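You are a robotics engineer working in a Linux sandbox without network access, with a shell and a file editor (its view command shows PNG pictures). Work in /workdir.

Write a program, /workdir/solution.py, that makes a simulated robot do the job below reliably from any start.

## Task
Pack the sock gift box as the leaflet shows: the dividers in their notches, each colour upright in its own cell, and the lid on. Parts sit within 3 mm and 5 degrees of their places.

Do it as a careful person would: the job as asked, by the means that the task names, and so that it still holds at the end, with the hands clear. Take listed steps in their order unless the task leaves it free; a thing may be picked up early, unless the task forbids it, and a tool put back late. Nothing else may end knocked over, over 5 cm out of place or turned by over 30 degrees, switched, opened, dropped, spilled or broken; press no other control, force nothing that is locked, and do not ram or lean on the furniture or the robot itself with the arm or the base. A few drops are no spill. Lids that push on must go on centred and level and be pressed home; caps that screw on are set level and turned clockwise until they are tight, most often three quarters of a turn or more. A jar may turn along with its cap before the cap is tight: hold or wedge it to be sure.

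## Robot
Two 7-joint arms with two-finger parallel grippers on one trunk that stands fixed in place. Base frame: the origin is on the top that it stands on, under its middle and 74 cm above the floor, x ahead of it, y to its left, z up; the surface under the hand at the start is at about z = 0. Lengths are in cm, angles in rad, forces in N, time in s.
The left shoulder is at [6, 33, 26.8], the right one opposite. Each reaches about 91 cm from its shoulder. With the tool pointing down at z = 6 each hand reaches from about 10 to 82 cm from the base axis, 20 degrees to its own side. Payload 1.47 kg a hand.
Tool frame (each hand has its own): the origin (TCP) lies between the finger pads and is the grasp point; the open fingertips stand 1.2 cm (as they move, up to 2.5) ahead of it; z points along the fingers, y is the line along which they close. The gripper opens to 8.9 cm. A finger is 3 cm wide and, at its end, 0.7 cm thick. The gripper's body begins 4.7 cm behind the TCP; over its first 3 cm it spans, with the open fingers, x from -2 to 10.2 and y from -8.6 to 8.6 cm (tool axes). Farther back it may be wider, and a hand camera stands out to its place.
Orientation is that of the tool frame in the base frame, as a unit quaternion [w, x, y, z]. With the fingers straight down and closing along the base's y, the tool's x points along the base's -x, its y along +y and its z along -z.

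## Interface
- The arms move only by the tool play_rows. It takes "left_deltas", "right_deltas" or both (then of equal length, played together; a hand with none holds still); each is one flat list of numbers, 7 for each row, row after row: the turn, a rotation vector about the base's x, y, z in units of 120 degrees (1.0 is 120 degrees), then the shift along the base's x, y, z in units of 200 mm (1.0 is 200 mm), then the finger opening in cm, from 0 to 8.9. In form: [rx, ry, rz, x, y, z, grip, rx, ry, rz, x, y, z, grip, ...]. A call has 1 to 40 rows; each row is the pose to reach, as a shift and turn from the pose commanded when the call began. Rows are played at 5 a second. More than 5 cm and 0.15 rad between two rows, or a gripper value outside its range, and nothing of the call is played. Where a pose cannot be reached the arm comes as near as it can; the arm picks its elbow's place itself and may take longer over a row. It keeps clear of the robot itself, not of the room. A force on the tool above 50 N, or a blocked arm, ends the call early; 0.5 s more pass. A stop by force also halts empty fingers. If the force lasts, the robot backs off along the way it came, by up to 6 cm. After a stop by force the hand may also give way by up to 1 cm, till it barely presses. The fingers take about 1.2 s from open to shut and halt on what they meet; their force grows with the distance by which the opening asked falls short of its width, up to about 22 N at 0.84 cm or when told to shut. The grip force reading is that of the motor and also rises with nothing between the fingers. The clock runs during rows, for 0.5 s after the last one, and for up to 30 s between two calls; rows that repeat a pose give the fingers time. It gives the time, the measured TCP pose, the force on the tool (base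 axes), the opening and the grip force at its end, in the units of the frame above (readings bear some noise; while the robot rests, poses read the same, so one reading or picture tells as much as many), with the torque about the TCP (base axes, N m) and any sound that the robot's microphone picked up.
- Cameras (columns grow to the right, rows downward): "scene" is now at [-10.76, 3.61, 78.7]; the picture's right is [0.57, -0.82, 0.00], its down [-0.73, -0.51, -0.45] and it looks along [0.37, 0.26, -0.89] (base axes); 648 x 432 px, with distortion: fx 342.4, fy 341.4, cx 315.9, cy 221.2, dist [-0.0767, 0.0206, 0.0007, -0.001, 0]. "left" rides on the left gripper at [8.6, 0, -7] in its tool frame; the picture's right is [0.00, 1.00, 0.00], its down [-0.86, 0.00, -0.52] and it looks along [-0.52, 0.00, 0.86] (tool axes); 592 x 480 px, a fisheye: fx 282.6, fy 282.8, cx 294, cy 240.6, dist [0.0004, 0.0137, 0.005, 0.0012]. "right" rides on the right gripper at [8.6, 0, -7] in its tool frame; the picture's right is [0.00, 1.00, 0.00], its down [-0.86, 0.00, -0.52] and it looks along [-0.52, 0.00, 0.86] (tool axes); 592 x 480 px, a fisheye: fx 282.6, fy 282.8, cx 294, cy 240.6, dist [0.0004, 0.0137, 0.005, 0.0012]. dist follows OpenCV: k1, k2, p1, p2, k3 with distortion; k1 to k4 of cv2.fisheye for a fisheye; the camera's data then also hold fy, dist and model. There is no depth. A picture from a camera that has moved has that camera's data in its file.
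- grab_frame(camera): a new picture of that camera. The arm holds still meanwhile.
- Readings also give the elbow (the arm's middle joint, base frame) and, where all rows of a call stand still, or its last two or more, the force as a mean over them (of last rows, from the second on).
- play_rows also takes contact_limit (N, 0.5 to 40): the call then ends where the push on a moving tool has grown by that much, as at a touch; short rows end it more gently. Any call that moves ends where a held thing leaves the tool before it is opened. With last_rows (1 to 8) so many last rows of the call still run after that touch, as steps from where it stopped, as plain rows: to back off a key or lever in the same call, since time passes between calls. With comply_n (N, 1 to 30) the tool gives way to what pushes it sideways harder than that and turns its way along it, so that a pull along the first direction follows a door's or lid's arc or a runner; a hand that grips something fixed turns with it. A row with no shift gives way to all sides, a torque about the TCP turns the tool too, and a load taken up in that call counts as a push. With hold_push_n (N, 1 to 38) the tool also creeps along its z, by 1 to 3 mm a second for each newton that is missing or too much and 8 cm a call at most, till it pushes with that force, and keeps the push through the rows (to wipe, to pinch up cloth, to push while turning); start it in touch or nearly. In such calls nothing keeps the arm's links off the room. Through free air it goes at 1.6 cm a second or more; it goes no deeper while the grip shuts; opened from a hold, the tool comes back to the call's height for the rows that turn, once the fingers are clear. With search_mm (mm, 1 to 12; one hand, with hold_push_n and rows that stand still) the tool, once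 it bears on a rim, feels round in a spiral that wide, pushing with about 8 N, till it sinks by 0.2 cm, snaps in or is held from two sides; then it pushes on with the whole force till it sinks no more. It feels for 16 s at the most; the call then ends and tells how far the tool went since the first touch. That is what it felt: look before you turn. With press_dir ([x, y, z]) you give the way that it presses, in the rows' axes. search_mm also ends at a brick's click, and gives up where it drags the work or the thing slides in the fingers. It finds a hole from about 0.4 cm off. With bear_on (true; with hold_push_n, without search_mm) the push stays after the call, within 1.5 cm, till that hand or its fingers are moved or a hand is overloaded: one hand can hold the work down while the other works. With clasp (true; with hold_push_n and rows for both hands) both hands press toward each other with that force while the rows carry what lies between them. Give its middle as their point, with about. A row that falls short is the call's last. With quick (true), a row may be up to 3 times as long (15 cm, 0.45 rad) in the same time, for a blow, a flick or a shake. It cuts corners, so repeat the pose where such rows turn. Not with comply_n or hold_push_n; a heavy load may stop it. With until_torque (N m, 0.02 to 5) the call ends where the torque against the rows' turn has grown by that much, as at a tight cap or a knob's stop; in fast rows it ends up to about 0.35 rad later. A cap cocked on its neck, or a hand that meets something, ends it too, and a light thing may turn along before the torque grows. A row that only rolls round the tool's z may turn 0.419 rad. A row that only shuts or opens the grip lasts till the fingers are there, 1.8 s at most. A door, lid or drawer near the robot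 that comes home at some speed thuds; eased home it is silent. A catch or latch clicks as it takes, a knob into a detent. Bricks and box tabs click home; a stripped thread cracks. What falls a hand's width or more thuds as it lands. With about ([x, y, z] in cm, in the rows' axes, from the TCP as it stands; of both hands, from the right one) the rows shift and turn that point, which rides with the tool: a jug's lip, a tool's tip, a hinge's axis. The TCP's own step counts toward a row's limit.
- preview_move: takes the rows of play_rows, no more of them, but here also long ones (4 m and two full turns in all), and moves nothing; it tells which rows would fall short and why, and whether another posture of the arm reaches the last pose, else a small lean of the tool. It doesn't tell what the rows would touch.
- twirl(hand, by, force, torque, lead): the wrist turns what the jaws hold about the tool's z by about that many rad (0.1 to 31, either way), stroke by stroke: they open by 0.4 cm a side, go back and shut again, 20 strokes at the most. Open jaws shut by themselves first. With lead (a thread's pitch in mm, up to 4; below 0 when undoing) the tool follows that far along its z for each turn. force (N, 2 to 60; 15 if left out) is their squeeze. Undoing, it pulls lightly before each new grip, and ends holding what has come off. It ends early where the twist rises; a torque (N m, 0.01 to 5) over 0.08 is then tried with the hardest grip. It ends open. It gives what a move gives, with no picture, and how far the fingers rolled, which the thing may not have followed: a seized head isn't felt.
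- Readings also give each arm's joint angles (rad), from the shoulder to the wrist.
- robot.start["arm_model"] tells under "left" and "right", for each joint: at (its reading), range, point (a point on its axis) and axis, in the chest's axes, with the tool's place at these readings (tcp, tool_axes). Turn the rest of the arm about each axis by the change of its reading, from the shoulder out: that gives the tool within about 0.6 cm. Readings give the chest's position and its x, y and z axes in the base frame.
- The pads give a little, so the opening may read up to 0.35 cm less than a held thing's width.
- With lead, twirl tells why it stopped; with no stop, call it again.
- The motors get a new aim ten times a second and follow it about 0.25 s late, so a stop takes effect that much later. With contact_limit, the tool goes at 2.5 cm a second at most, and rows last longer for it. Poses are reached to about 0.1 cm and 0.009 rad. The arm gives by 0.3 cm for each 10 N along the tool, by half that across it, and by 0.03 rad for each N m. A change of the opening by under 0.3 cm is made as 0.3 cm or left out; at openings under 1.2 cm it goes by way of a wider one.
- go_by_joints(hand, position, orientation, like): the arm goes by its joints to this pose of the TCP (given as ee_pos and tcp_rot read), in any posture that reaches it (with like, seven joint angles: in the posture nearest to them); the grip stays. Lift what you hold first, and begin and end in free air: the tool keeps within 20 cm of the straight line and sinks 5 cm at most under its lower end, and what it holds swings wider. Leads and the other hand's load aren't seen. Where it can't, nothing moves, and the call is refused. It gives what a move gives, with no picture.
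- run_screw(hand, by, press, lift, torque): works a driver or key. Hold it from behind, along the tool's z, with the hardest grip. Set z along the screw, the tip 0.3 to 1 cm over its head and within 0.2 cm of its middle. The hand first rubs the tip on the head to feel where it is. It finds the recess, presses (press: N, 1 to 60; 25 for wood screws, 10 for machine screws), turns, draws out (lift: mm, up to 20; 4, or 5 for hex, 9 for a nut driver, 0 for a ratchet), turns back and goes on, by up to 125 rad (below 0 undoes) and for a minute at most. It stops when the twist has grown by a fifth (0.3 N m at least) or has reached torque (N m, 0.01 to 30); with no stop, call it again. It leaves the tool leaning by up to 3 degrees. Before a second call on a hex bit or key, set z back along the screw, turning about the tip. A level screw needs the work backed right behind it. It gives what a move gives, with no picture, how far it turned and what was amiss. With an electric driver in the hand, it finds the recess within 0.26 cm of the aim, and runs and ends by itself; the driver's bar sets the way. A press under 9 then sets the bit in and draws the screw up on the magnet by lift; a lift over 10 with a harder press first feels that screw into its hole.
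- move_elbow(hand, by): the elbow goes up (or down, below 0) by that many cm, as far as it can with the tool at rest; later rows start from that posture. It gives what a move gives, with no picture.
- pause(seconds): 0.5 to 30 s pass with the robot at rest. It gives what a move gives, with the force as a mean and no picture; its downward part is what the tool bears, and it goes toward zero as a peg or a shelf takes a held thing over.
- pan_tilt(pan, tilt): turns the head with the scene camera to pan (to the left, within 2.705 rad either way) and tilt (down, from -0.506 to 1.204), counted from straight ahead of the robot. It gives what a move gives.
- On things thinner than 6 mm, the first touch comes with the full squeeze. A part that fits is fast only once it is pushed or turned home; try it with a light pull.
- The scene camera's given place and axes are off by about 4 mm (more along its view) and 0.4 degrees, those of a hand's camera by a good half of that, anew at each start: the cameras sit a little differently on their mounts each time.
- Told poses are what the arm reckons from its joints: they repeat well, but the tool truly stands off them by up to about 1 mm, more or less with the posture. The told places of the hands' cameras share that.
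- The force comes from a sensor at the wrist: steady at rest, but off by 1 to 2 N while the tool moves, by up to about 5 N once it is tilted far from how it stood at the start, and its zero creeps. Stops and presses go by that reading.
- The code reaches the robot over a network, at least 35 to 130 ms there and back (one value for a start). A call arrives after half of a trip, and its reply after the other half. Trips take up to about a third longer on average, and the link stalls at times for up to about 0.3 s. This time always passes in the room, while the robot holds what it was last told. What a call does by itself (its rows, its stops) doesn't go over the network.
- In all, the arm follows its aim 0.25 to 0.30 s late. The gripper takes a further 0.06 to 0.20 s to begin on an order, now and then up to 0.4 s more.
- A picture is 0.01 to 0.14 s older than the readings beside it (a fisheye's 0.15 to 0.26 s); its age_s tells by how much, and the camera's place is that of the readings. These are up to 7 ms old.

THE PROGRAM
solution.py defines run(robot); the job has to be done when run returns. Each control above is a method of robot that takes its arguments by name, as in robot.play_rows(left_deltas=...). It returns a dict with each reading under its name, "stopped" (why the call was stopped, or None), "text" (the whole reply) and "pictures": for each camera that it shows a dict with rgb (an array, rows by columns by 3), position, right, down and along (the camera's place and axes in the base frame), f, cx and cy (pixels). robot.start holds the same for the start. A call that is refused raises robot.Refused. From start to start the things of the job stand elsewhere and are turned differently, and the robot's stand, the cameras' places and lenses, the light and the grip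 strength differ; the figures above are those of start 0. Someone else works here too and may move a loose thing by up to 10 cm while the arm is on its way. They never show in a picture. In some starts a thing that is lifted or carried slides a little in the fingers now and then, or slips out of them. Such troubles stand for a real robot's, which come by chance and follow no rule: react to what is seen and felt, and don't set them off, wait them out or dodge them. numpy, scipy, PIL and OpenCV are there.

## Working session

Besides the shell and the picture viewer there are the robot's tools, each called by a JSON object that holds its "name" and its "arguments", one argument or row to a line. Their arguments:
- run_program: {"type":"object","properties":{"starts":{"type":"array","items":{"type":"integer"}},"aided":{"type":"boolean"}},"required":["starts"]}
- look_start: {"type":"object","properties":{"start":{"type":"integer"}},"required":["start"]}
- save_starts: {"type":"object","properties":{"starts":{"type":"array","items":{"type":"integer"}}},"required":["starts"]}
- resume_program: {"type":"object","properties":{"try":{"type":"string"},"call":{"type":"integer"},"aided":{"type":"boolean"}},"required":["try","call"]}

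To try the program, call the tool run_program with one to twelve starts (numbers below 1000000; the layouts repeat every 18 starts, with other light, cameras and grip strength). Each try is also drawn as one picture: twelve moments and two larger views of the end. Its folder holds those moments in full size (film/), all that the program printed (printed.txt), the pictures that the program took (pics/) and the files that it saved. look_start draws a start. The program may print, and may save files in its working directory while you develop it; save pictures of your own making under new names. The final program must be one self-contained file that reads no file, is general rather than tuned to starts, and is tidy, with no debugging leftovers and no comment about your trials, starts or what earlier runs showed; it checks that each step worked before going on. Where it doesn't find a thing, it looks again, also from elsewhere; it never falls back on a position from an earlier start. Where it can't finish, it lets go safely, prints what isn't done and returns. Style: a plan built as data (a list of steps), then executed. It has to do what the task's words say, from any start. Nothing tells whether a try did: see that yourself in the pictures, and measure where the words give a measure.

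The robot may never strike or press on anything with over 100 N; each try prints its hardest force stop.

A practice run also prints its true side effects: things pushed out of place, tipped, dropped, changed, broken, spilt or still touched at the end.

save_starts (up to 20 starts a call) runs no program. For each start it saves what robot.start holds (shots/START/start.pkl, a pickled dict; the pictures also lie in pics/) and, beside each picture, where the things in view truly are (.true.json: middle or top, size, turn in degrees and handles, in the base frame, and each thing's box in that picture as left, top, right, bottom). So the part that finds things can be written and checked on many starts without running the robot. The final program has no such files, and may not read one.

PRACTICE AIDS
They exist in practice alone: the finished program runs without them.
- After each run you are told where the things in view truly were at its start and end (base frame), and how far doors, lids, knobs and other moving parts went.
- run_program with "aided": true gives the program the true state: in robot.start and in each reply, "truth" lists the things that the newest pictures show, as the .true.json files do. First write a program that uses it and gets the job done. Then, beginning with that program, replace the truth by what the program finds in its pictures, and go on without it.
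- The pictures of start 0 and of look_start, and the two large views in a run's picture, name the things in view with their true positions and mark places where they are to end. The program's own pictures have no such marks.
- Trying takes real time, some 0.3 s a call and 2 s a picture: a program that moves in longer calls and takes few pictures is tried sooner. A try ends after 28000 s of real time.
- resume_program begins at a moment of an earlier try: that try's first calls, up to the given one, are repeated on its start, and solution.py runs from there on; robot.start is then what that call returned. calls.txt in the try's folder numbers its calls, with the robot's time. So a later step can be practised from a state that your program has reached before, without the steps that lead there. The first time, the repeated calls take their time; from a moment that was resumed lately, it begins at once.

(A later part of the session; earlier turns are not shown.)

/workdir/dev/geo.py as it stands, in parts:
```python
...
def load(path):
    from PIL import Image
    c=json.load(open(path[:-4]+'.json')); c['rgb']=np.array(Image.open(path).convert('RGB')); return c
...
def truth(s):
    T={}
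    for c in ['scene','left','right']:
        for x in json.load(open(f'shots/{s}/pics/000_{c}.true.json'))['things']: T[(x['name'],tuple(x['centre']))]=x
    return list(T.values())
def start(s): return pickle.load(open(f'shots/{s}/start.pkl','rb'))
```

```bash
cd /workdir; mkdir -p src; cat > src/a_core.py <<'E'
import itertools

import cv2
import numpy as np
from scipy.spatial.transform import Rotation

# ---------------------------------------------------------------- geometry

X, Y, Z = np.eye(3)


def unit(v):
    return v / np.maximum(np.linalg.norm(v, axis=-1, keepdims=True), 1e-9)


def wrap(angle, period=2 * np.pi):
    return (angle + period / 2) % period - period / 2


def pose(shift=(0, 0, 0), turn=(0, 0, 0)):
    """A 4 x 4 pose from a shift and a rotation vector."""
    T = np.eye(4)
    T[:3, :3] = cv2.Rodrigues(np.array(turn, float))[0]
    T[:3, 3] = shift
    return T


def flat(x, y, z=0.0, yaw=0.0):
    return pose((x, y, z), (0, 0, yaw))


def inverse(T):
    return np.linalg.inv(T)


def place(T, points):
    return np.asarray(points, float) @ T[:3, :3].T + T[:3, 3]


def turn_of(T):
    return Rotation.from_matrix(T[:3, :3]).as_rotvec()


def yaw_of(T):
    return np.arctan2(T[1, 0], T[0, 0])


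def raised(T, by):
    return pose((0, 0, by)) @ T


def apart(A, B):
    """Distance (cm) and angle (rad) between two poses."""
    return np.linalg.norm(A[:3, 3] - B[:3, 3]), np.linalg.norm(turn_of(A @ inverse(B)))


def tool_down(x, y, z, heading=0.0, lean=0.0):
    """Fingers down; the hand camera looks along the heading, and the fingers lean that way."""
    return flat(x, y, z, heading) @ pose(turn=(0, np.pi - lean, 0))


def heading_of(tool):
    return np.arctan2(-tool[0, 1], tool[1, 1])


# ------------------------------------------------------------------ pictures


class Eye:
    """What is learnt about one camera: how it sits on its mount and how it shows the table."""

    def __init__(self):
        self.mount = np.zeros(6)
        self.table = None


class View:
    """One picture. Its colours are taken relative to the table's, which cancels light and colour cast."""

    def __init__(self, picture, eye):
        self.lens, self.eye = picture, eye
        self.told = np.eye(4)
        axes = np.array([picture["right"], picture["down"], picture["along"]], float).T
        self.told[:3, :3] = Rotation.from_matrix(axes).as_matrix()
        self.told[:3, 3] = picture["position"]
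        raw = cv2.GaussianBlur(picture["rgb"].astype(np.float32), (0, 0), 0.6) + 1
        self.rgb = raw / self._table_colour(raw)
        self.tone = self._tone(self.rgb)

    @staticmethod
    def _tone(rgb):
        """Log ratios red : green and green : blue, and log brightness."""
        r, g, b = np.moveaxis(np.log(rgb), -1, 0)
        return np.stack([r - g, g - b, (r + g + b) / 3], -1)

    def _table_colour(self, raw):
        eye = self.eye
        seen = self.from_above(raw, 0, (28, 20), (26, 46), 0.5).reshape(-1, 3)
        seen = seen[seen.min(1) > 8]
        hue = self._tone(seen)[:, :2]
        if eye.table is None:
            bins = np.arange(0.0, 0.7, 0.02)
            count = cv2.GaussianBlur(np.histogram2d(*hue.T, bins=[bins + 0.1, bins])[0], (0, 0), 1)
            i, j = np.unravel_index(count.argmax(), count.shape)
            eye.table = np.median(seen[np.abs(hue - [bins[i] + 0.11, bins[j] + 0.01]).max(1) < 0.05], 0)
        bare = seen[np.abs(hue - self._tone(eye.table)[:2]).max(1) < 0.06]
        gain = np.median(bare.sum(1)) / eye.table.sum() if len(bare) > 200 else 1.0
        return (eye.table * gain).astype(np.float32)

    def camera(self, mount=None):
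        mount = self.eye.mount if mount is None else mount
        return self.told @ pose(mount[:3], mount[3:])

    def project(self, points, camera=None):
        camera = self.camera() if camera is None else camera
        x, y, z = np.moveaxis((points - camera[:3, 3]) @ camera[:3, :3], -1, 0)
        lens = self.lens
        k = lens["dist"]
        if lens["model"] == "fisheye":
            r = np.maximum(np.hypot(x, y), 1e-9)
            t = np.minimum(np.arctan2(r, z), 1.5)
            s = t * (1 + t ** 2 * (k[0] + t ** 2 * (k[1] + t ** 2 * (k[2] + t ** 2 * k[3])))) / r
            u, v = x * s, y * s
        else:
            a, b = x / np.maximum(z, 1e-3), y / np.maximum(z, 1e-3)
            r2 = np.minimum(a * a + b * b, 3.0)
            s = 1 + r2 * (k[0] + r2 * (k[1] + r2 * k[4]))
            u = a * s + 2 * k[2] * a * b + k[3] * (r2 + 2 * a * a)
            v = b * s + k[2] * (r2 + 2 * b * b) + 2 * k[3] * a * b
        return np.stack([lens["f"] * u + lens["cx"], lens["fy"] * v + lens["cy"]], -1)

    @staticmethod
    def sample(image, pixels):
        grid = np.clip(pixels, -9, 2000).astype(np.float32)
        grid = grid.reshape(-1, pixels.shape[-2], 2)
        out = cv2.remap(image, grid, None, cv2.INTER_LINEAR)
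        return out.reshape(pixels.shape[:-1] + image.shape[2:])

    def from_above(self, image, height, centre, half, step):
        """The image laid onto the level plane at that height; rows run along x, columns along y."""
        xs, ys = (c + step * np.arange(-round(h / step), round(h / step) + 1) for c, h in zip(centre, half))
        return self.sample(image, self.project(np.stack(np.meshgrid(xs, ys, [height], indexing="ij"), -1)[:, :, 0]))

    def like(self, colour):
        """How well each pixel matches a colour, from 0 to 1."""
        mean, spread = TONES[colour]
        return np.exp(-0.5 * (((self.tone - np.float32(mean)) / np.float32(spread)) ** 2).sum(-1) ** 2 / 2)
E
cat > dev/m.py <<'E'
import sys; sys.path.insert(0,'src')
from a_core import *
import geo, json, collections
np.set_printoptions(precision=2,suppress=True,linewidth=200)
D=collections.defaultdict(list)
for s in range(38):
    st=geo.start(s); T={x['name']:x for x in geo.truth(s)}
    for c in ['left','right','scene']:
        v=View(st['pictures'][c],Eye())
        def add(name,T_,pts,best=False):
            P=place(T_,pts); uv=v.project(P)
            if not ((uv>20).all() and (uv[:,0]<570).all() and (uv[:,1]<(400 if c=='scene' else 270)).all()): return
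            t=v.sample(v.tone,uv)
            D[name,c=='scene'].append(t[t[:,2].argmax()] if best else np.median(t,0))
        fr=lambda x: flat(*x['centre'][:2],0,np.radians(x['yaw']))
        B=fr(T['sock box']); L=fr(T['sock box lid']); V=fr(T['long divider'])
        add('floor',B,[[x,0,.4] for x in np.linspace(2,6,9)])
        add('rim',B,[[8,y,4.4] for y in np.linspace(5,6.6,19)],True)
        add('liner side',B,[[x,5.65,2.5] for x in np.linspace(1,5,9)])
        add('ribbon',L,[[x,0,4.2] for x in np.linspace(4,9,9)])
        add('bow',L,[[x,0,6] for x in np.linspace(-1,1,9)])
        add('lid',L,[[x,3,4.2] for x in np.linspace(4,9,9)])
        if c=='left':
            add('div top',V,[[8,y,5] for y in np.linspace(-.8,.8,19)],True)
            if 'slotted block' in T: add('block',fr(T['slotted block']),[[x,0,2.3] for x in np.linspace(-2,2,19)])
for k in sorted(D):
    a=np.array(D[k]); print(k,len(a),'med',np.median(a,0),'lo',np.percentile(a,15,0)[:3],'hi',np.percentile(a,85,0)[:3])
R='runs/003_start0/pics/'; e=Eye(); View(geo.load(R+'000_left.png'),e); print(e.table)
for n,pts in [('052',[(295,60),(295,155),(295,130),(350,253),(350,268),(250,240),(295,100),(100,150)]),('036',[(200,160),(200,220),(300,145),(300,260),(400,220)]),('025',[(50,195),(72,183),(125,190)]),('033',[(265,330),(100,230),(300,460)])]:
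    v=View(geo.load(R+n+'_left.png'),e); print(n,v.rgb[100,100]*0+ (geo.load(R+n+'_left.png')['rgb'][100,100]+1)/v.rgb[100,100],[v.tone[y,x] for x,y in pts])
E
python3 dev/m.py
```

```text
('block', False) 26 med [-0.06  0.02  0.28] lo [-0.13 -0.05  0.11] hi [-0.02  0.11  0.41]
('bow', False) 51 med [0.03 0.63 0.39] lo [0.02 0.57 0.3 ] hi [0.04 0.7  0.47]
('bow', True) 38 med [0.03 0.61 0.39] lo [0.01 0.54 0.34] hi [0.04 0.66 0.45]
('div top', False) 20 med [-0.18 -0.13  0.83] lo [-0.19 -0.14  0.68] hi [-0.16 -0.1   0.93]
('floor', False) 46 med [ 0.96 -0.15  0.02] lo [ 0.94 -0.18 -0.04] hi [ 1.   -0.11  0.07]
('floor', True) 38 med [ 0.96 -0.13  0.02] lo [ 0.94 -0.14 -0.02] hi [ 0.99 -0.11  0.05]
('lid', False) 51 med [-0.08 -0.08  0.17] lo [-0.09 -0.1   0.09] hi [-0.07 -0.07  0.22]
('lid', True) 38 med [-0.09 -0.08  0.14] lo [-0.12 -0.1   0.1 ] hi [-0.07 -0.06  0.18]
('liner side', False) 49 med [0.2  0.37 0.05] lo [ 0.04  0.29 -0.37] hi [0.39 0.55 0.51]
('liner side', True) 38 med [ 0.31  0.56 -0.25] lo [ 0.23  0.49 -0.35] hi [ 0.4   0.64 -0.16]
('ribbon', False) 51 med [0.02 0.62 0.45] lo [0.   0.49 0.36] hi [0.03 0.7  0.54]
('ribbon', True) 38 med [-0.01  0.38  0.41] lo [-0.03  0.19  0.1 ] hi [0.   0.45 0.5 ]
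('rim', False) 41 med [0.01 0.33 0.5 ] lo [0.   0.31 0.45] hi [0.04 0.36 0.57]
('rim', True) 38 med [0.02 0.26 0.36] lo [0.   0.22 0.25] hi [0.05 0.31 0.46]
[92.95 72.84 57.02]
052 [98.71 77.46 60.87] [array([-0.18, -0.11,  0.85], dtype=float32), array([-0.05,  0.06,  0.31], dtype=float32), array([-0.11, -0.04, -0.06], dtype=float32), array([-0.15, -0.03, -0.  ], dtype=float32), array([-0.17, -0.09,  0.49], dtype=float32), array([-0.13, -0.02, -0.47], dtype=float32), array([-0.07, -0.  ,  0.3 ], dtype=float32), array([ 0.04,  0.04, -0.03], dtype=float32)]
036 [102.84  80.5   63.15] [array([-0.03,  0.45,  0.54], dtype=float32), array([ 0.36,  0.73, -0.74], dtype=float32), array([ 0.78, -0.05, -0.62], dtype=float32), array([ 0.87, -0.15, -0.11], dtype=float32), array([ 0.12,  0.49, -0.25], dtype=float32)]
025 [102.54  80.72  62.93] [array([ 0.15, -0.91, -0.56], dtype=float32), array([ 0.11, -0.67, -1.11], dtype=float32), array([ 0.05,  0.17, -0.43], dtype=float32)]
033 [91.62 71.71 55.91] [array([ 0.11, -0.15, -1.08], dtype=float32), array([-0.23, -0.22,  0.9 ], dtype=float32), array([-0.15, -0.18,  0.55], dtype=float32)]
```

```bash
cd /workdir; cat > src/b_fit.py <<'E'


# -------------------------------------------------- fitting outlines to pictures
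# An outline is an array (n, 3, 3): points on edges, each with a neighbour along
# its edge and a neighbour just outside the face that the edge bounds.


def edge(a, b, outward, step=0.35):
    a, b = np.array(a, float), np.array(b, float)
    n = max(2, int(np.linalg.norm(b - a) / step))
    points = a + (np.arange(n)[:, None] + 0.5) / n * (b - a)
    return np.stack([points, points + 0.05 * unit(b - a), points + 0.05 * np.array(outward, float)], 1)


def strip(a, b, width, step=0.35):
    """Both long edges of a level strip."""
    a, b = np.array(a, float), np.array(b, float)
    side = np.cross(Z, unit(b - a))
    return np.concatenate([edge(a + s * width / 2 * side, b + s * width / 2 * side, s * side, step) for s in (1, -1)])


class Evidence:
    """An outline in one picture. `field` falls across its edges, by `contrast` at least.

    `model(x)` gives the outline in the base frame and the camera's pose for the unknowns x."""

    def __init__(self, view, field, model, contrast=0.12):
        self.view, self.field, self.model, self.contrast = view, field, model, contrast

    def seek(self, x, reach):
        """Looks for each edge within `reach` pixels of where x puts it."""
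        at, along, out = np.moveaxis(self.view.project(*self.model(x)), 1, 0)
        along = unit(along - at)
        normal = along[:, ::-1] * [1, -1]
        self.normal = normal * np.where(((out - at) * normal).sum(1) < 0, -1, 1)[:, None]
        steps = np.arange(-reach - 1.5, reach + 1.6, 0.5)
        line = at[:, None] + steps[:, None] * self.normal[:, None]
        profile = sum(self.view.sample(self.field, line + s * along[:, None]) for s in (-1, 0, 1)) / 3
        fall = profile[:, :-4] - profile[:, 4:]
        steps = steps[2:-2]
        peak = (fall[:, 1:-1] >= fall[:, :-2]) & (fall[:, 1:-1] > fall[:, 2:])
        merit = np.where(peak, np.minimum(fall[:, 1:-1], 4 * self.contrast), 0) / (1 + (steps[1:-1] / reach) ** 2)
        best = merit.argmax(1) + 1
        before, top, after = (fall[np.arange(len(at)), best + d] for d in (-1, 0, 1))
        offset = steps[best] + 0.25 * np.clip((after - before) / np.maximum(2 * top - before - after, 1e-6), -1, 1)
        height, width = self.field.shape
        self.inside = (at > 4).all(1) & (at < [width - 5, height - 5]).all(1)
        self.found = self.inside & peak.any(1) & (top > self.contrast)
        self.marks = at + offset[:, None] * self.normal

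    def misses(self, x):
        outline, camera = self.model(x)
        return ((self.view.project(outline[:, 0], camera) - self.marks) * self.normal).sum(1)

    def hits(self, x):
        return self.found & (np.abs(self.misses(x)) < 1.0)


def fit(evidence, spread, reaches=(7, 4, 2, 2), start=None):
    """The unknowns that lay all outlines onto their edges; `spread` is how far from zero each may well be."""
    spread = np.array(spread, float)
    x = np.zeros(len(spread)) if start is None else np.array(start, float)
    for reach in reaches:
        for e in evidence:
            e.seek(x, reach)
        found = np.concatenate([e.found for e in evidence])
        misses = lambda x: np.concatenate([e.misses(x) for e in evidence])[found]
        r = misses(x)
        slope = np.stack([(misses(x + d) - r) / 1e-4 for d in 1e-4 * np.eye(len(x))], 1)
        step = np.zeros(len(x))
        for scale in reach * np.array([0.6, 0.4, 0.3, 0.25, 0.25]):
            weighted = slope.T / (1 + ((r + slope @ step) / scale) ** 2) ** 2
            step = -np.linalg.solve(weighted @ slope + np.diag(spread ** -2), weighted @ r + x / spread ** 2)
        x = x + step
    return x


def search(image, draw, step, yaws):
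    """Best match of a pattern in an image laid out by View.from_above: (score, dx, dy, yaw).

    `draw(u, v)` gives the pattern's weight at points of its own frame."""
    axis = step * np.arange(-round(14.5 / step), round(14.5 / step) + 1)
    gx, gy = np.meshgrid(axis, axis, indexing="ij")
    best = (-np.inf, 0, 0, 0)
    for yaw in yaws:
        c, s = np.cos(yaw), np.sin(yaw)
        kernels = draw(c * gx + s * gy, c * gy - s * gx)
        score = sum(cv2.filter2D(layer, -1, kernel.astype(np.float32), borderType=cv2.BORDER_CONSTANT)
                    for layer, kernel in zip(image, kernels))
        i, j = np.unravel_index(score.argmax(), score.shape)
        if score[i, j] > best[0]:
            best = (float(score[i, j]), (i - score.shape[0] // 2) * step, (j - score.shape[1] // 2) * step, yaw)
    return best
E
cat > dev/m.py <<'E'
import sys; sys.path.insert(0,'src')
exec(open('src/a_core.py').read()+open('src/b_fit.py').read())
import geo, json, collections
np.set_printoptions(precision=3,suppress=True,linewidth=200)
R='runs/003_start0/pics/'; e=Eye(); View(geo.load(R+'000_left.png'),e)
V=[View(geo.load(R+n+'_left.png'),e) for n in ['000','010','025','027','030','036','040','043','045']]
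def rim(L,W,t,h):
    o=[]
    for s in(1,-1):
        for c in (-8.7,-2.9,2.9,8.7): o.append(strip([c-2.3,s*(W-t/2),h],[c+2.3,s*(W-t/2),h],t,.35))
        for c in (-2.9,2.9): o.append(strip([s*(L-t/2),c-2.3,h],[s*(L-t/2),c+2.3,h],t,.35))
    return np.concatenate(o)
B=flat(24.7,30,0,np.radians(-92))
def mk(v,i):
    return Evidence(v,v.rgb[...,1],lambda x:(place(B@flat(x[0],x[1],0,x[2]),rim(11.85+x[9],6.05+x[10],.4+x[11],4.4+x[12])),v.camera(x[3:9])))
E_=[mk(v,i) for i,v in enumerate(V)]
x=fit(E_,[1,1,.1,.3,.3,.3,.005,.005,.005,.1,.1,.1,.01])
print(x)
for ev in E_:
    m=ev.misses(x); h=ev.hits(x); print(ev.inside.sum(),h.sum(),m[h].std())
e.mount=x[3:9]
for v in V:
    ev=Evidence(v,v.rgb[...,1],lambda y:(place(B@flat(y[0],y[1],y[3],y[2]),rim(11.85+x[9],6.05+x[10],.4+x[11],4.4)),v.camera()))
    y=fit([ev],[1,1,.1,.3]); print(y,ev.hits(y).sum(),ev.misses(y)[ev.hits(y)].std())
E
python3 dev/m.py
```

```text
[ 0.007  0.017 -0.002 -0.083  0.071  0.118  0.003  0.002 -0.003 -0.018 -0.005  0.015  0.   ]
297 297 0.12280525480012948
312 312 0.3608222226527267
312 312 0.25065817031531523
312 300 0.20411881616383212
312 245 0.4753090018289664
312 238 0.3417063557184276
312 312 0.1995302174969984
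210 180 0.37057014973085495
157 53 0.2151808790492312
[ 0.003  0.016 -0.002 -0.01 ] 297 0.11320146757528732
[ 0.062  0.02  -0.001  0.028] 312 0.14244644142819335
[-0.02   0.007 -0.002  0.02 ] 312 0.15197022541826255
[ 0.017  0.016 -0.003  0.029] 300 0.10524082631830975
[-0.019 -0.02  -0.006 -0.084] 312 0.16524651252794026
[ 0.007  0.031 -0.002  0.02 ] 237 0.3032416195437082
[ 0.012  0.026 -0.004  0.004] 312 0.14924833109163682
[-0.119  0.016 -0.    -0.017] 212 0.15219058081691378
[-0.008  0.154 -0.004 -0.017] 158 0.1132991063731888
```

```bash
cd /workdir; cat > src/z_dev.py <<'E'


# ---- development only
import pickle as _pickle, time as _time
class _Logged:
    def __init__(s, robot):
        s._r, s.start, s.Refused, s._log = robot, robot.start, robot.Refused, []
        s.truth = {}
        s._note('start', {}, robot.start)
    def _note(s, name, kw, rep):
        s._log.append((name, kw, {k: ({c: {a: b for a, b in p.items() if a != 'rgb'} for c, p in v.items()} if k == 'pictures' else v) for k, v in rep.items()}))
        if rep.get('truth'): s.truth = rep['truth']
    def __getattr__(s, name):
        def call(**kw):
            try:
                rep = getattr(s._r, name)(**kw)
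            except s.Refused as e:
                s._log.append((name, kw, str(e))); raise
            s._note(name, kw, rep)
            return rep
        return call
_run = run
def run(robot):
    np.set_printoptions(precision=2, suppress=True, linewidth=200)
    r = _Logged(robot)
    try:
        _run(r)
    finally:
        _pickle.dump(r._log, open('log.pkl', 'wb'))
        print('cpu', _time.process_time(), 'calls', len(r._log))
E
cat > dev/exp1.py <<'E'
class Bot:
    def __init__(s,robot):
        s.r=robot; s.st=dict(robot.start); s.eyes={c:Eye() for c in('left','right','scene')}
        for c in s.eyes:
            if c in robot.start.get('pictures',{}): View(robot.start['pictures'][c],s.eyes[c])
        s.g={h:min(8.9,s.st[h+'_grip_width']) for h in('left','right')}; s.aim={h:s.tool(h) for h in s.g}
    def tool(s,h):
        T=np.eye(4); T[:3,:3]=Rotation.from_quat(s.st[h+'_tcp_rot'],scalar_first=True).as_matrix(); T[:3,3]=s.st[h+'_ee_pos']; return T
    def move(s,h,T=None,g=None,step=3.,hold=2,tag='',**kw):
        A=s.aim[h]; T=A if T is None else T
        if g is not None: s.g[h]=g
        d=T[:3,3]-A[:3,3]; w=turn_of(T@inverse(A))
        n=int(max(1,np.ceil(np.linalg.norm(d)/step),np.ceil(np.linalg.norm(w)/.12)))
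        rows=[float(x) for i in list(range(1,n+1))+[n]*hold for x in [*(w*i/n/np.radians(120)),*(d*i/n/20),s.g[h]]]
        rep=s.r.play_rows(**{h+'_deltas':rows},**kw); s.st.update(rep); M=s.tool(h)
        print(tag,h,'t',rep['time'],'to',T[:3,3],'err',M[:3,3]-T[:3,3],np.degrees(turn_of(M@inverse(T))),'F',rep[h+'_contact_force'],'M',rep[h+'_moment'],'w',rep[h+'_grip_width'],rep[h+'_finger_force'],rep['stopped'],[k for k in rep if k not in s.r.start and 'allow' not in k])
        s.aim[h]=M if rep['stopped'] else T
        return rep
    def joints(s,h,T,like):
        rep=s.r.go_by_joints(hand=h,position=list(map(float,T[:3,3])),orientation=list(map(float,Rotation.from_matrix(T[:3,:3]).as_quat(scalar_first=True))),like=like); s.st.update(rep); s.aim[h]=T
    def look(s,c):
        rep=s.r.grab_frame(camera=c); print('pic',c,len(s.r._log)-1); return View(rep['pictures'][c],s.eyes[c])
def rim():
    o=[]
    for s in(1,-1):
        for c in (-8.7,-2.9,2.9,8.7): o.append(strip([c-2.3,s*5.85,4.4],[c+2.3,s*5.85,4.4],.4))
        for c in (-2.9,2.9): o.append(strip([s*11.65,c-2.3,4.4],[s*11.65,c+2.3,4.4],.4))
    return np.concatenate(o)
RIM=rim(); rad=np.radians
def run(robot):
    b=Bot(robot); tr={t['name']:t for t in robot.start['truth']}
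    fr=lambda x: flat(*x['centre'][:2],0,rad(x['yaw']))
    B=fr(tr['sock box']); L='left'; R='right'
    b.move(R,tool_down(35,-5,30))
    b.joints(L,tool_down(33,31,22),[0,0,0,2.4,2.8,-.9,0])
    V=[]
    bx,by=B[:2,3]
    for z,hd in [(14,0),(14,90),(14,0),(14,-90),(22,-90),(10,-90)]:
        b.move(L,tool_down(bx+2,by,z,rad(hd))); V.append(b.look(L))
    ev=[Evidence(v,v.rgb[...,1],lambda x,v=v:(place(B@flat(x[0],x[1],0,x[2]),RIM),v.camera(x[3:9]))) for v in V]
    x=fit(ev,[1,1,.1,.3,.3,.3,.005,.005,.005]); print(x*10,[(e.hits(x).sum(),round(e.misses(x)[e.hits(x)].std(),2)) for e in ev])
    b.eyes[L].mount=x[3:]; B=B@flat(x[0],x[1],0,x[2])
    A=b.aim[L]
    b.move(L,tag='hold'); b.move(L,pose((.05,0,0))@A); b.move(L,pose((.1,0,0))@A); b.move(L,pose((.1,.05,0))@A); b.move(L,A@pose(turn=(0,0,.004))); b.move(L,A@pose(turn=(0,0,.008)));b.move(L,A@pose(turn=(0,.004,0))); b.move(L,A)
    def divider(D,half,grip,target):
        hd=yaw_of(D); c=place(D,[grip,0,0])
        b.move(L,tool_down(*b.tool(L)[:2,3],16,heading_of(b.tool(L))))
        b.move(L,tool_down(c[0],c[1],11,hd),g=2.2); v=b.look(L)
        top=np.concatenate([strip([-half,0,5],[half,0,5],.3),edge([-half,-.1,5],[-half,.1,5],-X,.04),edge([half,-.1,5],[half,.1,5],X,.04)])
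        e=Evidence(v,v.rgb[...,1],lambda x:(place(D@flat(x[0],x[1],0,x[2]),top),v.camera())); x=fit([e],[.05,.3,.02],(5,3,2)); print('div',x,e.hits(x).sum(),len(top))
        D=D@flat(x[0],x[1],0,x[2]); hd=yaw_of(D); c=place(D,[grip,0,0])
        b.move(L,tool_down(c[0],c[1],5.7,hd),step=1,contact_limit=6); b.look(L)
        b.move(L,g=0,hold=3,tag='shut'); b.look(L)
        G=inverse(b.tool(L))@D@pose((0,0,1.2))
        b.move(L,raised(b.aim[L],1),step=.3); b.move(L,raised(b.aim[L],6),step=1); b.look(L); print([t for t in robot.truth if 'divider' in t['name']])
        T=target@inverse(G)
        b.move(L,raised(T,8)); b.look(L); b.look(R); b.move(L,raised(T,4.6)); b.look(L); b.look(R); print([t for t in robot.truth if 'divider' in t['name']])
        for dz in (3.8,3.2,2.6,2.,1.2,.6,.15,0,-.15,-.3):
            if b.move(L,raised(T,dz),step=.15,contact_limit=8,tag='insert %g'%dz)['stopped']: break
        b.look(L); b.look(R)
        b.move(L,g=2.2,hold=3); b.move(L,raised(b.aim[L],6),step=1); b.look(L); print([t for t in robot.truth if 'divider' in t['name'] or 'box' in t['name']])
    b.move(R,tool_down(bx+10,by-17,17,rad(120),rad(25)))
    divider(fr(tr['long divider']),11.75,0,B@pose((0,0,.4)))
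    D=fr(tr['long divider'])@pose((0,-3.4,0))
    divider(D,5.95,2.9,B@flat(-5.8,0,.4,np.pi/2))
    b.move(R,tool_down(35,-5,30))
    # a roll, by the left hand
    c=tr['white sock roll']['centre']
    b.move(L,raised(b.aim[L],6)); b.move(L,tool_down(c[0],c[1],13,rad(-45)),g=7.5); b.look(L)
    b.move(L,tool_down(c[0],c[1],6.6,rad(-45)),step=1,contact_limit=6); b.look(L)
    for g in (5.4,5.0,4.6,4.2,3.8,0): b.move(L,g=g,hold=2,tag='roll')
    b.look(L); b.move(L,raised(b.aim[L],8),step=1); b.look(L); print([t for t in robot.truth if 'white' in t['name']])
    b.move(R,tool_down(c[0]+8,c[1]-14,12,rad(110),rad(55))); b.look(R); b.move(R,tool_down(35,-10,30))
    c=place(B,[-8.7,-2.9,0]); hd=yaw_of(B)+rad(45)
    b.move(L,tool_down(c[0],c[1],12.5,hd)); b.look(L)
    b.move(L,tool_down(c[0],c[1],7,hd),step=.5,contact_limit=5); b.look(L)
    b.move(L,g=6.2,hold=3); b.move(L,raised(b.aim[L],7),step=1); b.look(L); print([t for t in robot.truth if 'white' in t['name']])
    # lid
    D=fr(tr['sock box lid']); c=D[:2,3]; hd=yaw_of(D)+rad(90)
    b.move(L,tool_down(c[0],c[1],13,hd),g=7); b.look(L)
    b.move(L,tool_down(c[0],c[1],6.9,hd),step=.6,contact_limit=5); b.look(L)
    b.move(L,g=0,hold=3,tag='bow'); b.look(L)
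    G=inverse(b.tool(L))@D
    b.move(L,raised(b.aim[L],8),step=1); b.look(L); print([t for t in robot.truth if 'lid' in t['name']])
    T=B@inverse(G)
    b.move(L,raised(T,8)); b.move(L,raised(T,5.2)); b.look(L)
    for dz in (4.4,4,3.6,3.2,3.,2.8,2.6,2.2,1.8):
        if b.move(L,raised(T,dz),step=.15,contact_limit=12,tag='lid %g'%dz)['stopped']: break
    b.look(L); b.move(L,g=7,hold=3); b.move(L,raised(b.aim[L],8),step=1); b.look(L); print([t for t in robot.truth if 'box' in t['name']])
E
cat src/a_core.py src/b_fit.py dev/exp1.py src/z_dev.py > solution.py
```

```text
(no output)
```

{"name": "run_program", "arguments": {
  "starts": [0],
  "aided": true
}}

```text
start 0: the program ran to its end; ended at 193 s after 134 calls; force stops 0; side effects: none; picture: runs/005_start0/film.png
truly, at the start (base frame, cm): sock box middle [24.7, 30.0, 2.2], turned -92.0 degrees; long divider middle [22.4, 62.0, 3.1], turned -57.0 degrees; short divider middle [13.9, 56.4, 3.1], turned -57.0 degrees; short divider middle [16.7, 58.3, 3.1], turned -57.0 degrees; short divider middle [19.6, 60.1, 3.1], turned -57.0 degrees; red sock roll middle [33.8, -7.6, 3.1], turned -63.0 degrees; orange sock roll middle [18.1, -6.3, 3.1], turned -25.0 degrees; yellow sock roll middle [38.0, 1.1, 3.1], turned 19.0 degrees; green sock roll middle [11.6, 21.7, 3.1], turned 77.0 degrees; white sock roll middle [26.2, 11.9, 3.1], turned 93.0 degrees; blue sock roll middle [39.0, 12.3, 3.1], turned 144.0 degrees; pink sock roll middle [16.8, 4.1, 3.1], turned 166.0 degrees; purple sock roll middle [25.2, 3.9, 3.1], turned -109.0 degrees; sock box lid middle [40.7, 31.1, 3.2], turned -89.0 degrees; leaflet middle [61.7, 34.1, 13.3], turned -87.0 degrees; taped stock carton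 middle [58.0, -21.0, 6.5], turned -88.0 degrees
truly, at the end (base frame, cm): sock box middle [24.8, 30.0, 2.2], turned -92.0 degrees; long divider middle [24.8, 30.0, 2.3], turned -92.0 degrees; short divider middle [13.8, 56.4, 3.1], turned -57.0 degrees; short divider middle [16.7, 58.2, 3.1], turned -57.0 degrees; short divider middle [25.1, 35.8, 2.3], turned -2.0 degrees; red sock roll middle [33.8, -7.6, 3.1], turned -63.0 degrees; orange sock roll middle [18.1, -6.3, 3.1], turned -25.0 degrees; yellow sock roll middle [38.0, 1.1, 3.1], turned 19.0 degrees; green sock roll middle [11.6, 21.7, 3.1], turned 77.0 degrees; white sock roll middle [22.3, 38.8, 3.5], turned 94.0 degrees; blue sock roll middle [39.0, 12.3, 3.1], turned 144.0 degrees; pink sock roll middle [16.8, 4.1, 3.1], turned 166.0 degrees; purple sock roll middle [25.2, 3.9, 3.1], turned -109.0 degrees; sock box lid middle [24.9, 29.9, 6.2], turned -92.0 degrees; slotted block middle [18.1, 59.2, 1.2], turned -57.0 degrees; taped stock carton middle [58.0, -21.0, 6.5], turned -88.0 degrees
 [24.74 29.99 11.29] err [ 0.    0.01 -0.03] [ 0.22 -0.12  0.04] F [-0.4, 0.6, -0.5] M [-0.09, -0.06, 0.01] w 4.0 21.8 None ['left_mean force', 'right_mean force']
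lid 4 left t 178.0 to [24.74 29.99 10.89] err [ 0.01 -0.01  0.01] [ 0.22 -0.12  0.04] F [-0.6, 0.6, -0.6] M [-0.09, -0.07, 0.01] w 4.0 21.8 None ['left_mean force', 'right_mean force']
lid 3.6 left t 179.6 to [24.74 29.99 10.49] err [ 0.02 -0.01 -0.02] [ 0.22 -0.12  0.04] F [-0.4, 0.7, -0.2] M [-0.11, -0.06, 0.01] w 4.0 21.9 None ['left_mean force', 'right_mean force']
lid 3.2 left t 181.2 to [24.74 29.99 10.09] err [ 0.02 -0.04  0.02] [ 0.22 -0.12  0.04] F [-0.4, 0.4, -0.4] M [-0.05, -0.05, 0.01] w 4.0 21.9 None ['left_mean force', 'right_mean force']
lid 3 left t 182.6 to [24.74 29.99  9.89] err [-0.03  0.05  0.02] [ 0.1  -0.12  0.04] F [-0.7, 0.6, 0.2] M [-0.18, -0.1, 0.03] w 4.0 21.3 None ['left_mean force', 'right_mean force']
lid 2.8 left t 183.9 to [24.74 29.99  9.69] err [0.06 0.   0.18] [ 0.1  -0.12 -0.07] F [-0.7, 0.4, 5.1] M [0.21, -0.14, 0.17] w 4.0 21.6 None ['left_mean force', 'right_mean force']
lid 2.6 left t 185.3 to [24.74 29.99  9.49] err [ 0.08 -0.03  0.35] [ 0.33 -0.24 -0.07] F [-1.0, 3.1, 12.3] M [-0.07, -0.03, -0.12] w 4.0 22.3 None ['left_mean force', 'right_mean force']
lid 2.2 left t 186.9 to [24.74 29.99  9.09] err [ 0.09 -0.03  0.73] [ 0.33 -0.24 -0.07] F [-2.0, 1.7, 19.9] M [0.03, -0.08, -0.08] w 4.0 22.1 None ['left_mean force', 'right_mean force']
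lid 1.8 left t 188.4 to [24.74 29.99  8.69] err [ 0.11 -0.06  1.01] [ 0.1  -0.23 -0.07] F [0.0, -0.3, 3.0] M [0.12, -0.02, -0.06] w 4.0 21.5 stopped in row 5 (left hand): the force on the tool changed by as much as was asked; the commanded pose now lies on the row's line, as far along as the tool got ['left_mean force', 'right_mean force', 'stopped in row 5 (left hand)']
pic left 131
 left t 190.5 to [24.85 29.93  9.7 ] err [ 0.04  0.01 -0.09] [-0.  0. -0.] F [-0.9, 0.4, -0.1] M [-0.06, -0.13, 0.01] w 6.97 0.0 None ['left_mean force', 'right_mean force']
 left t 193.1 to [24.85 29.93 17.7 ] err [ 0.    0.03 -0.04] [-0.  0. -0.] F [-0.3, 0.6, -0.4] M [-0.09, -0.04, 0.01] w 6.97 0.1 None ['left_mean force', 'right_mean force']
pic left 134
[{'name': 'sock box', 'centre': [24.8, 30.0, 2.2], 'size': [24.5, 12.9, 4.4], 'yaw': -92.0, 'tilt': 0, 'foot_top_z': [0.0, 4.4]}, {'name': 'sock box lid', 'centre': [24.9, 29.9, 6.2], 'size': [24.4, 12.8, 6.4], 'yaw': -92.0, 'tilt': 0, 'foot_top_z': [3.0, 9.4]}]
cpu 2.082192251 calls 135
```

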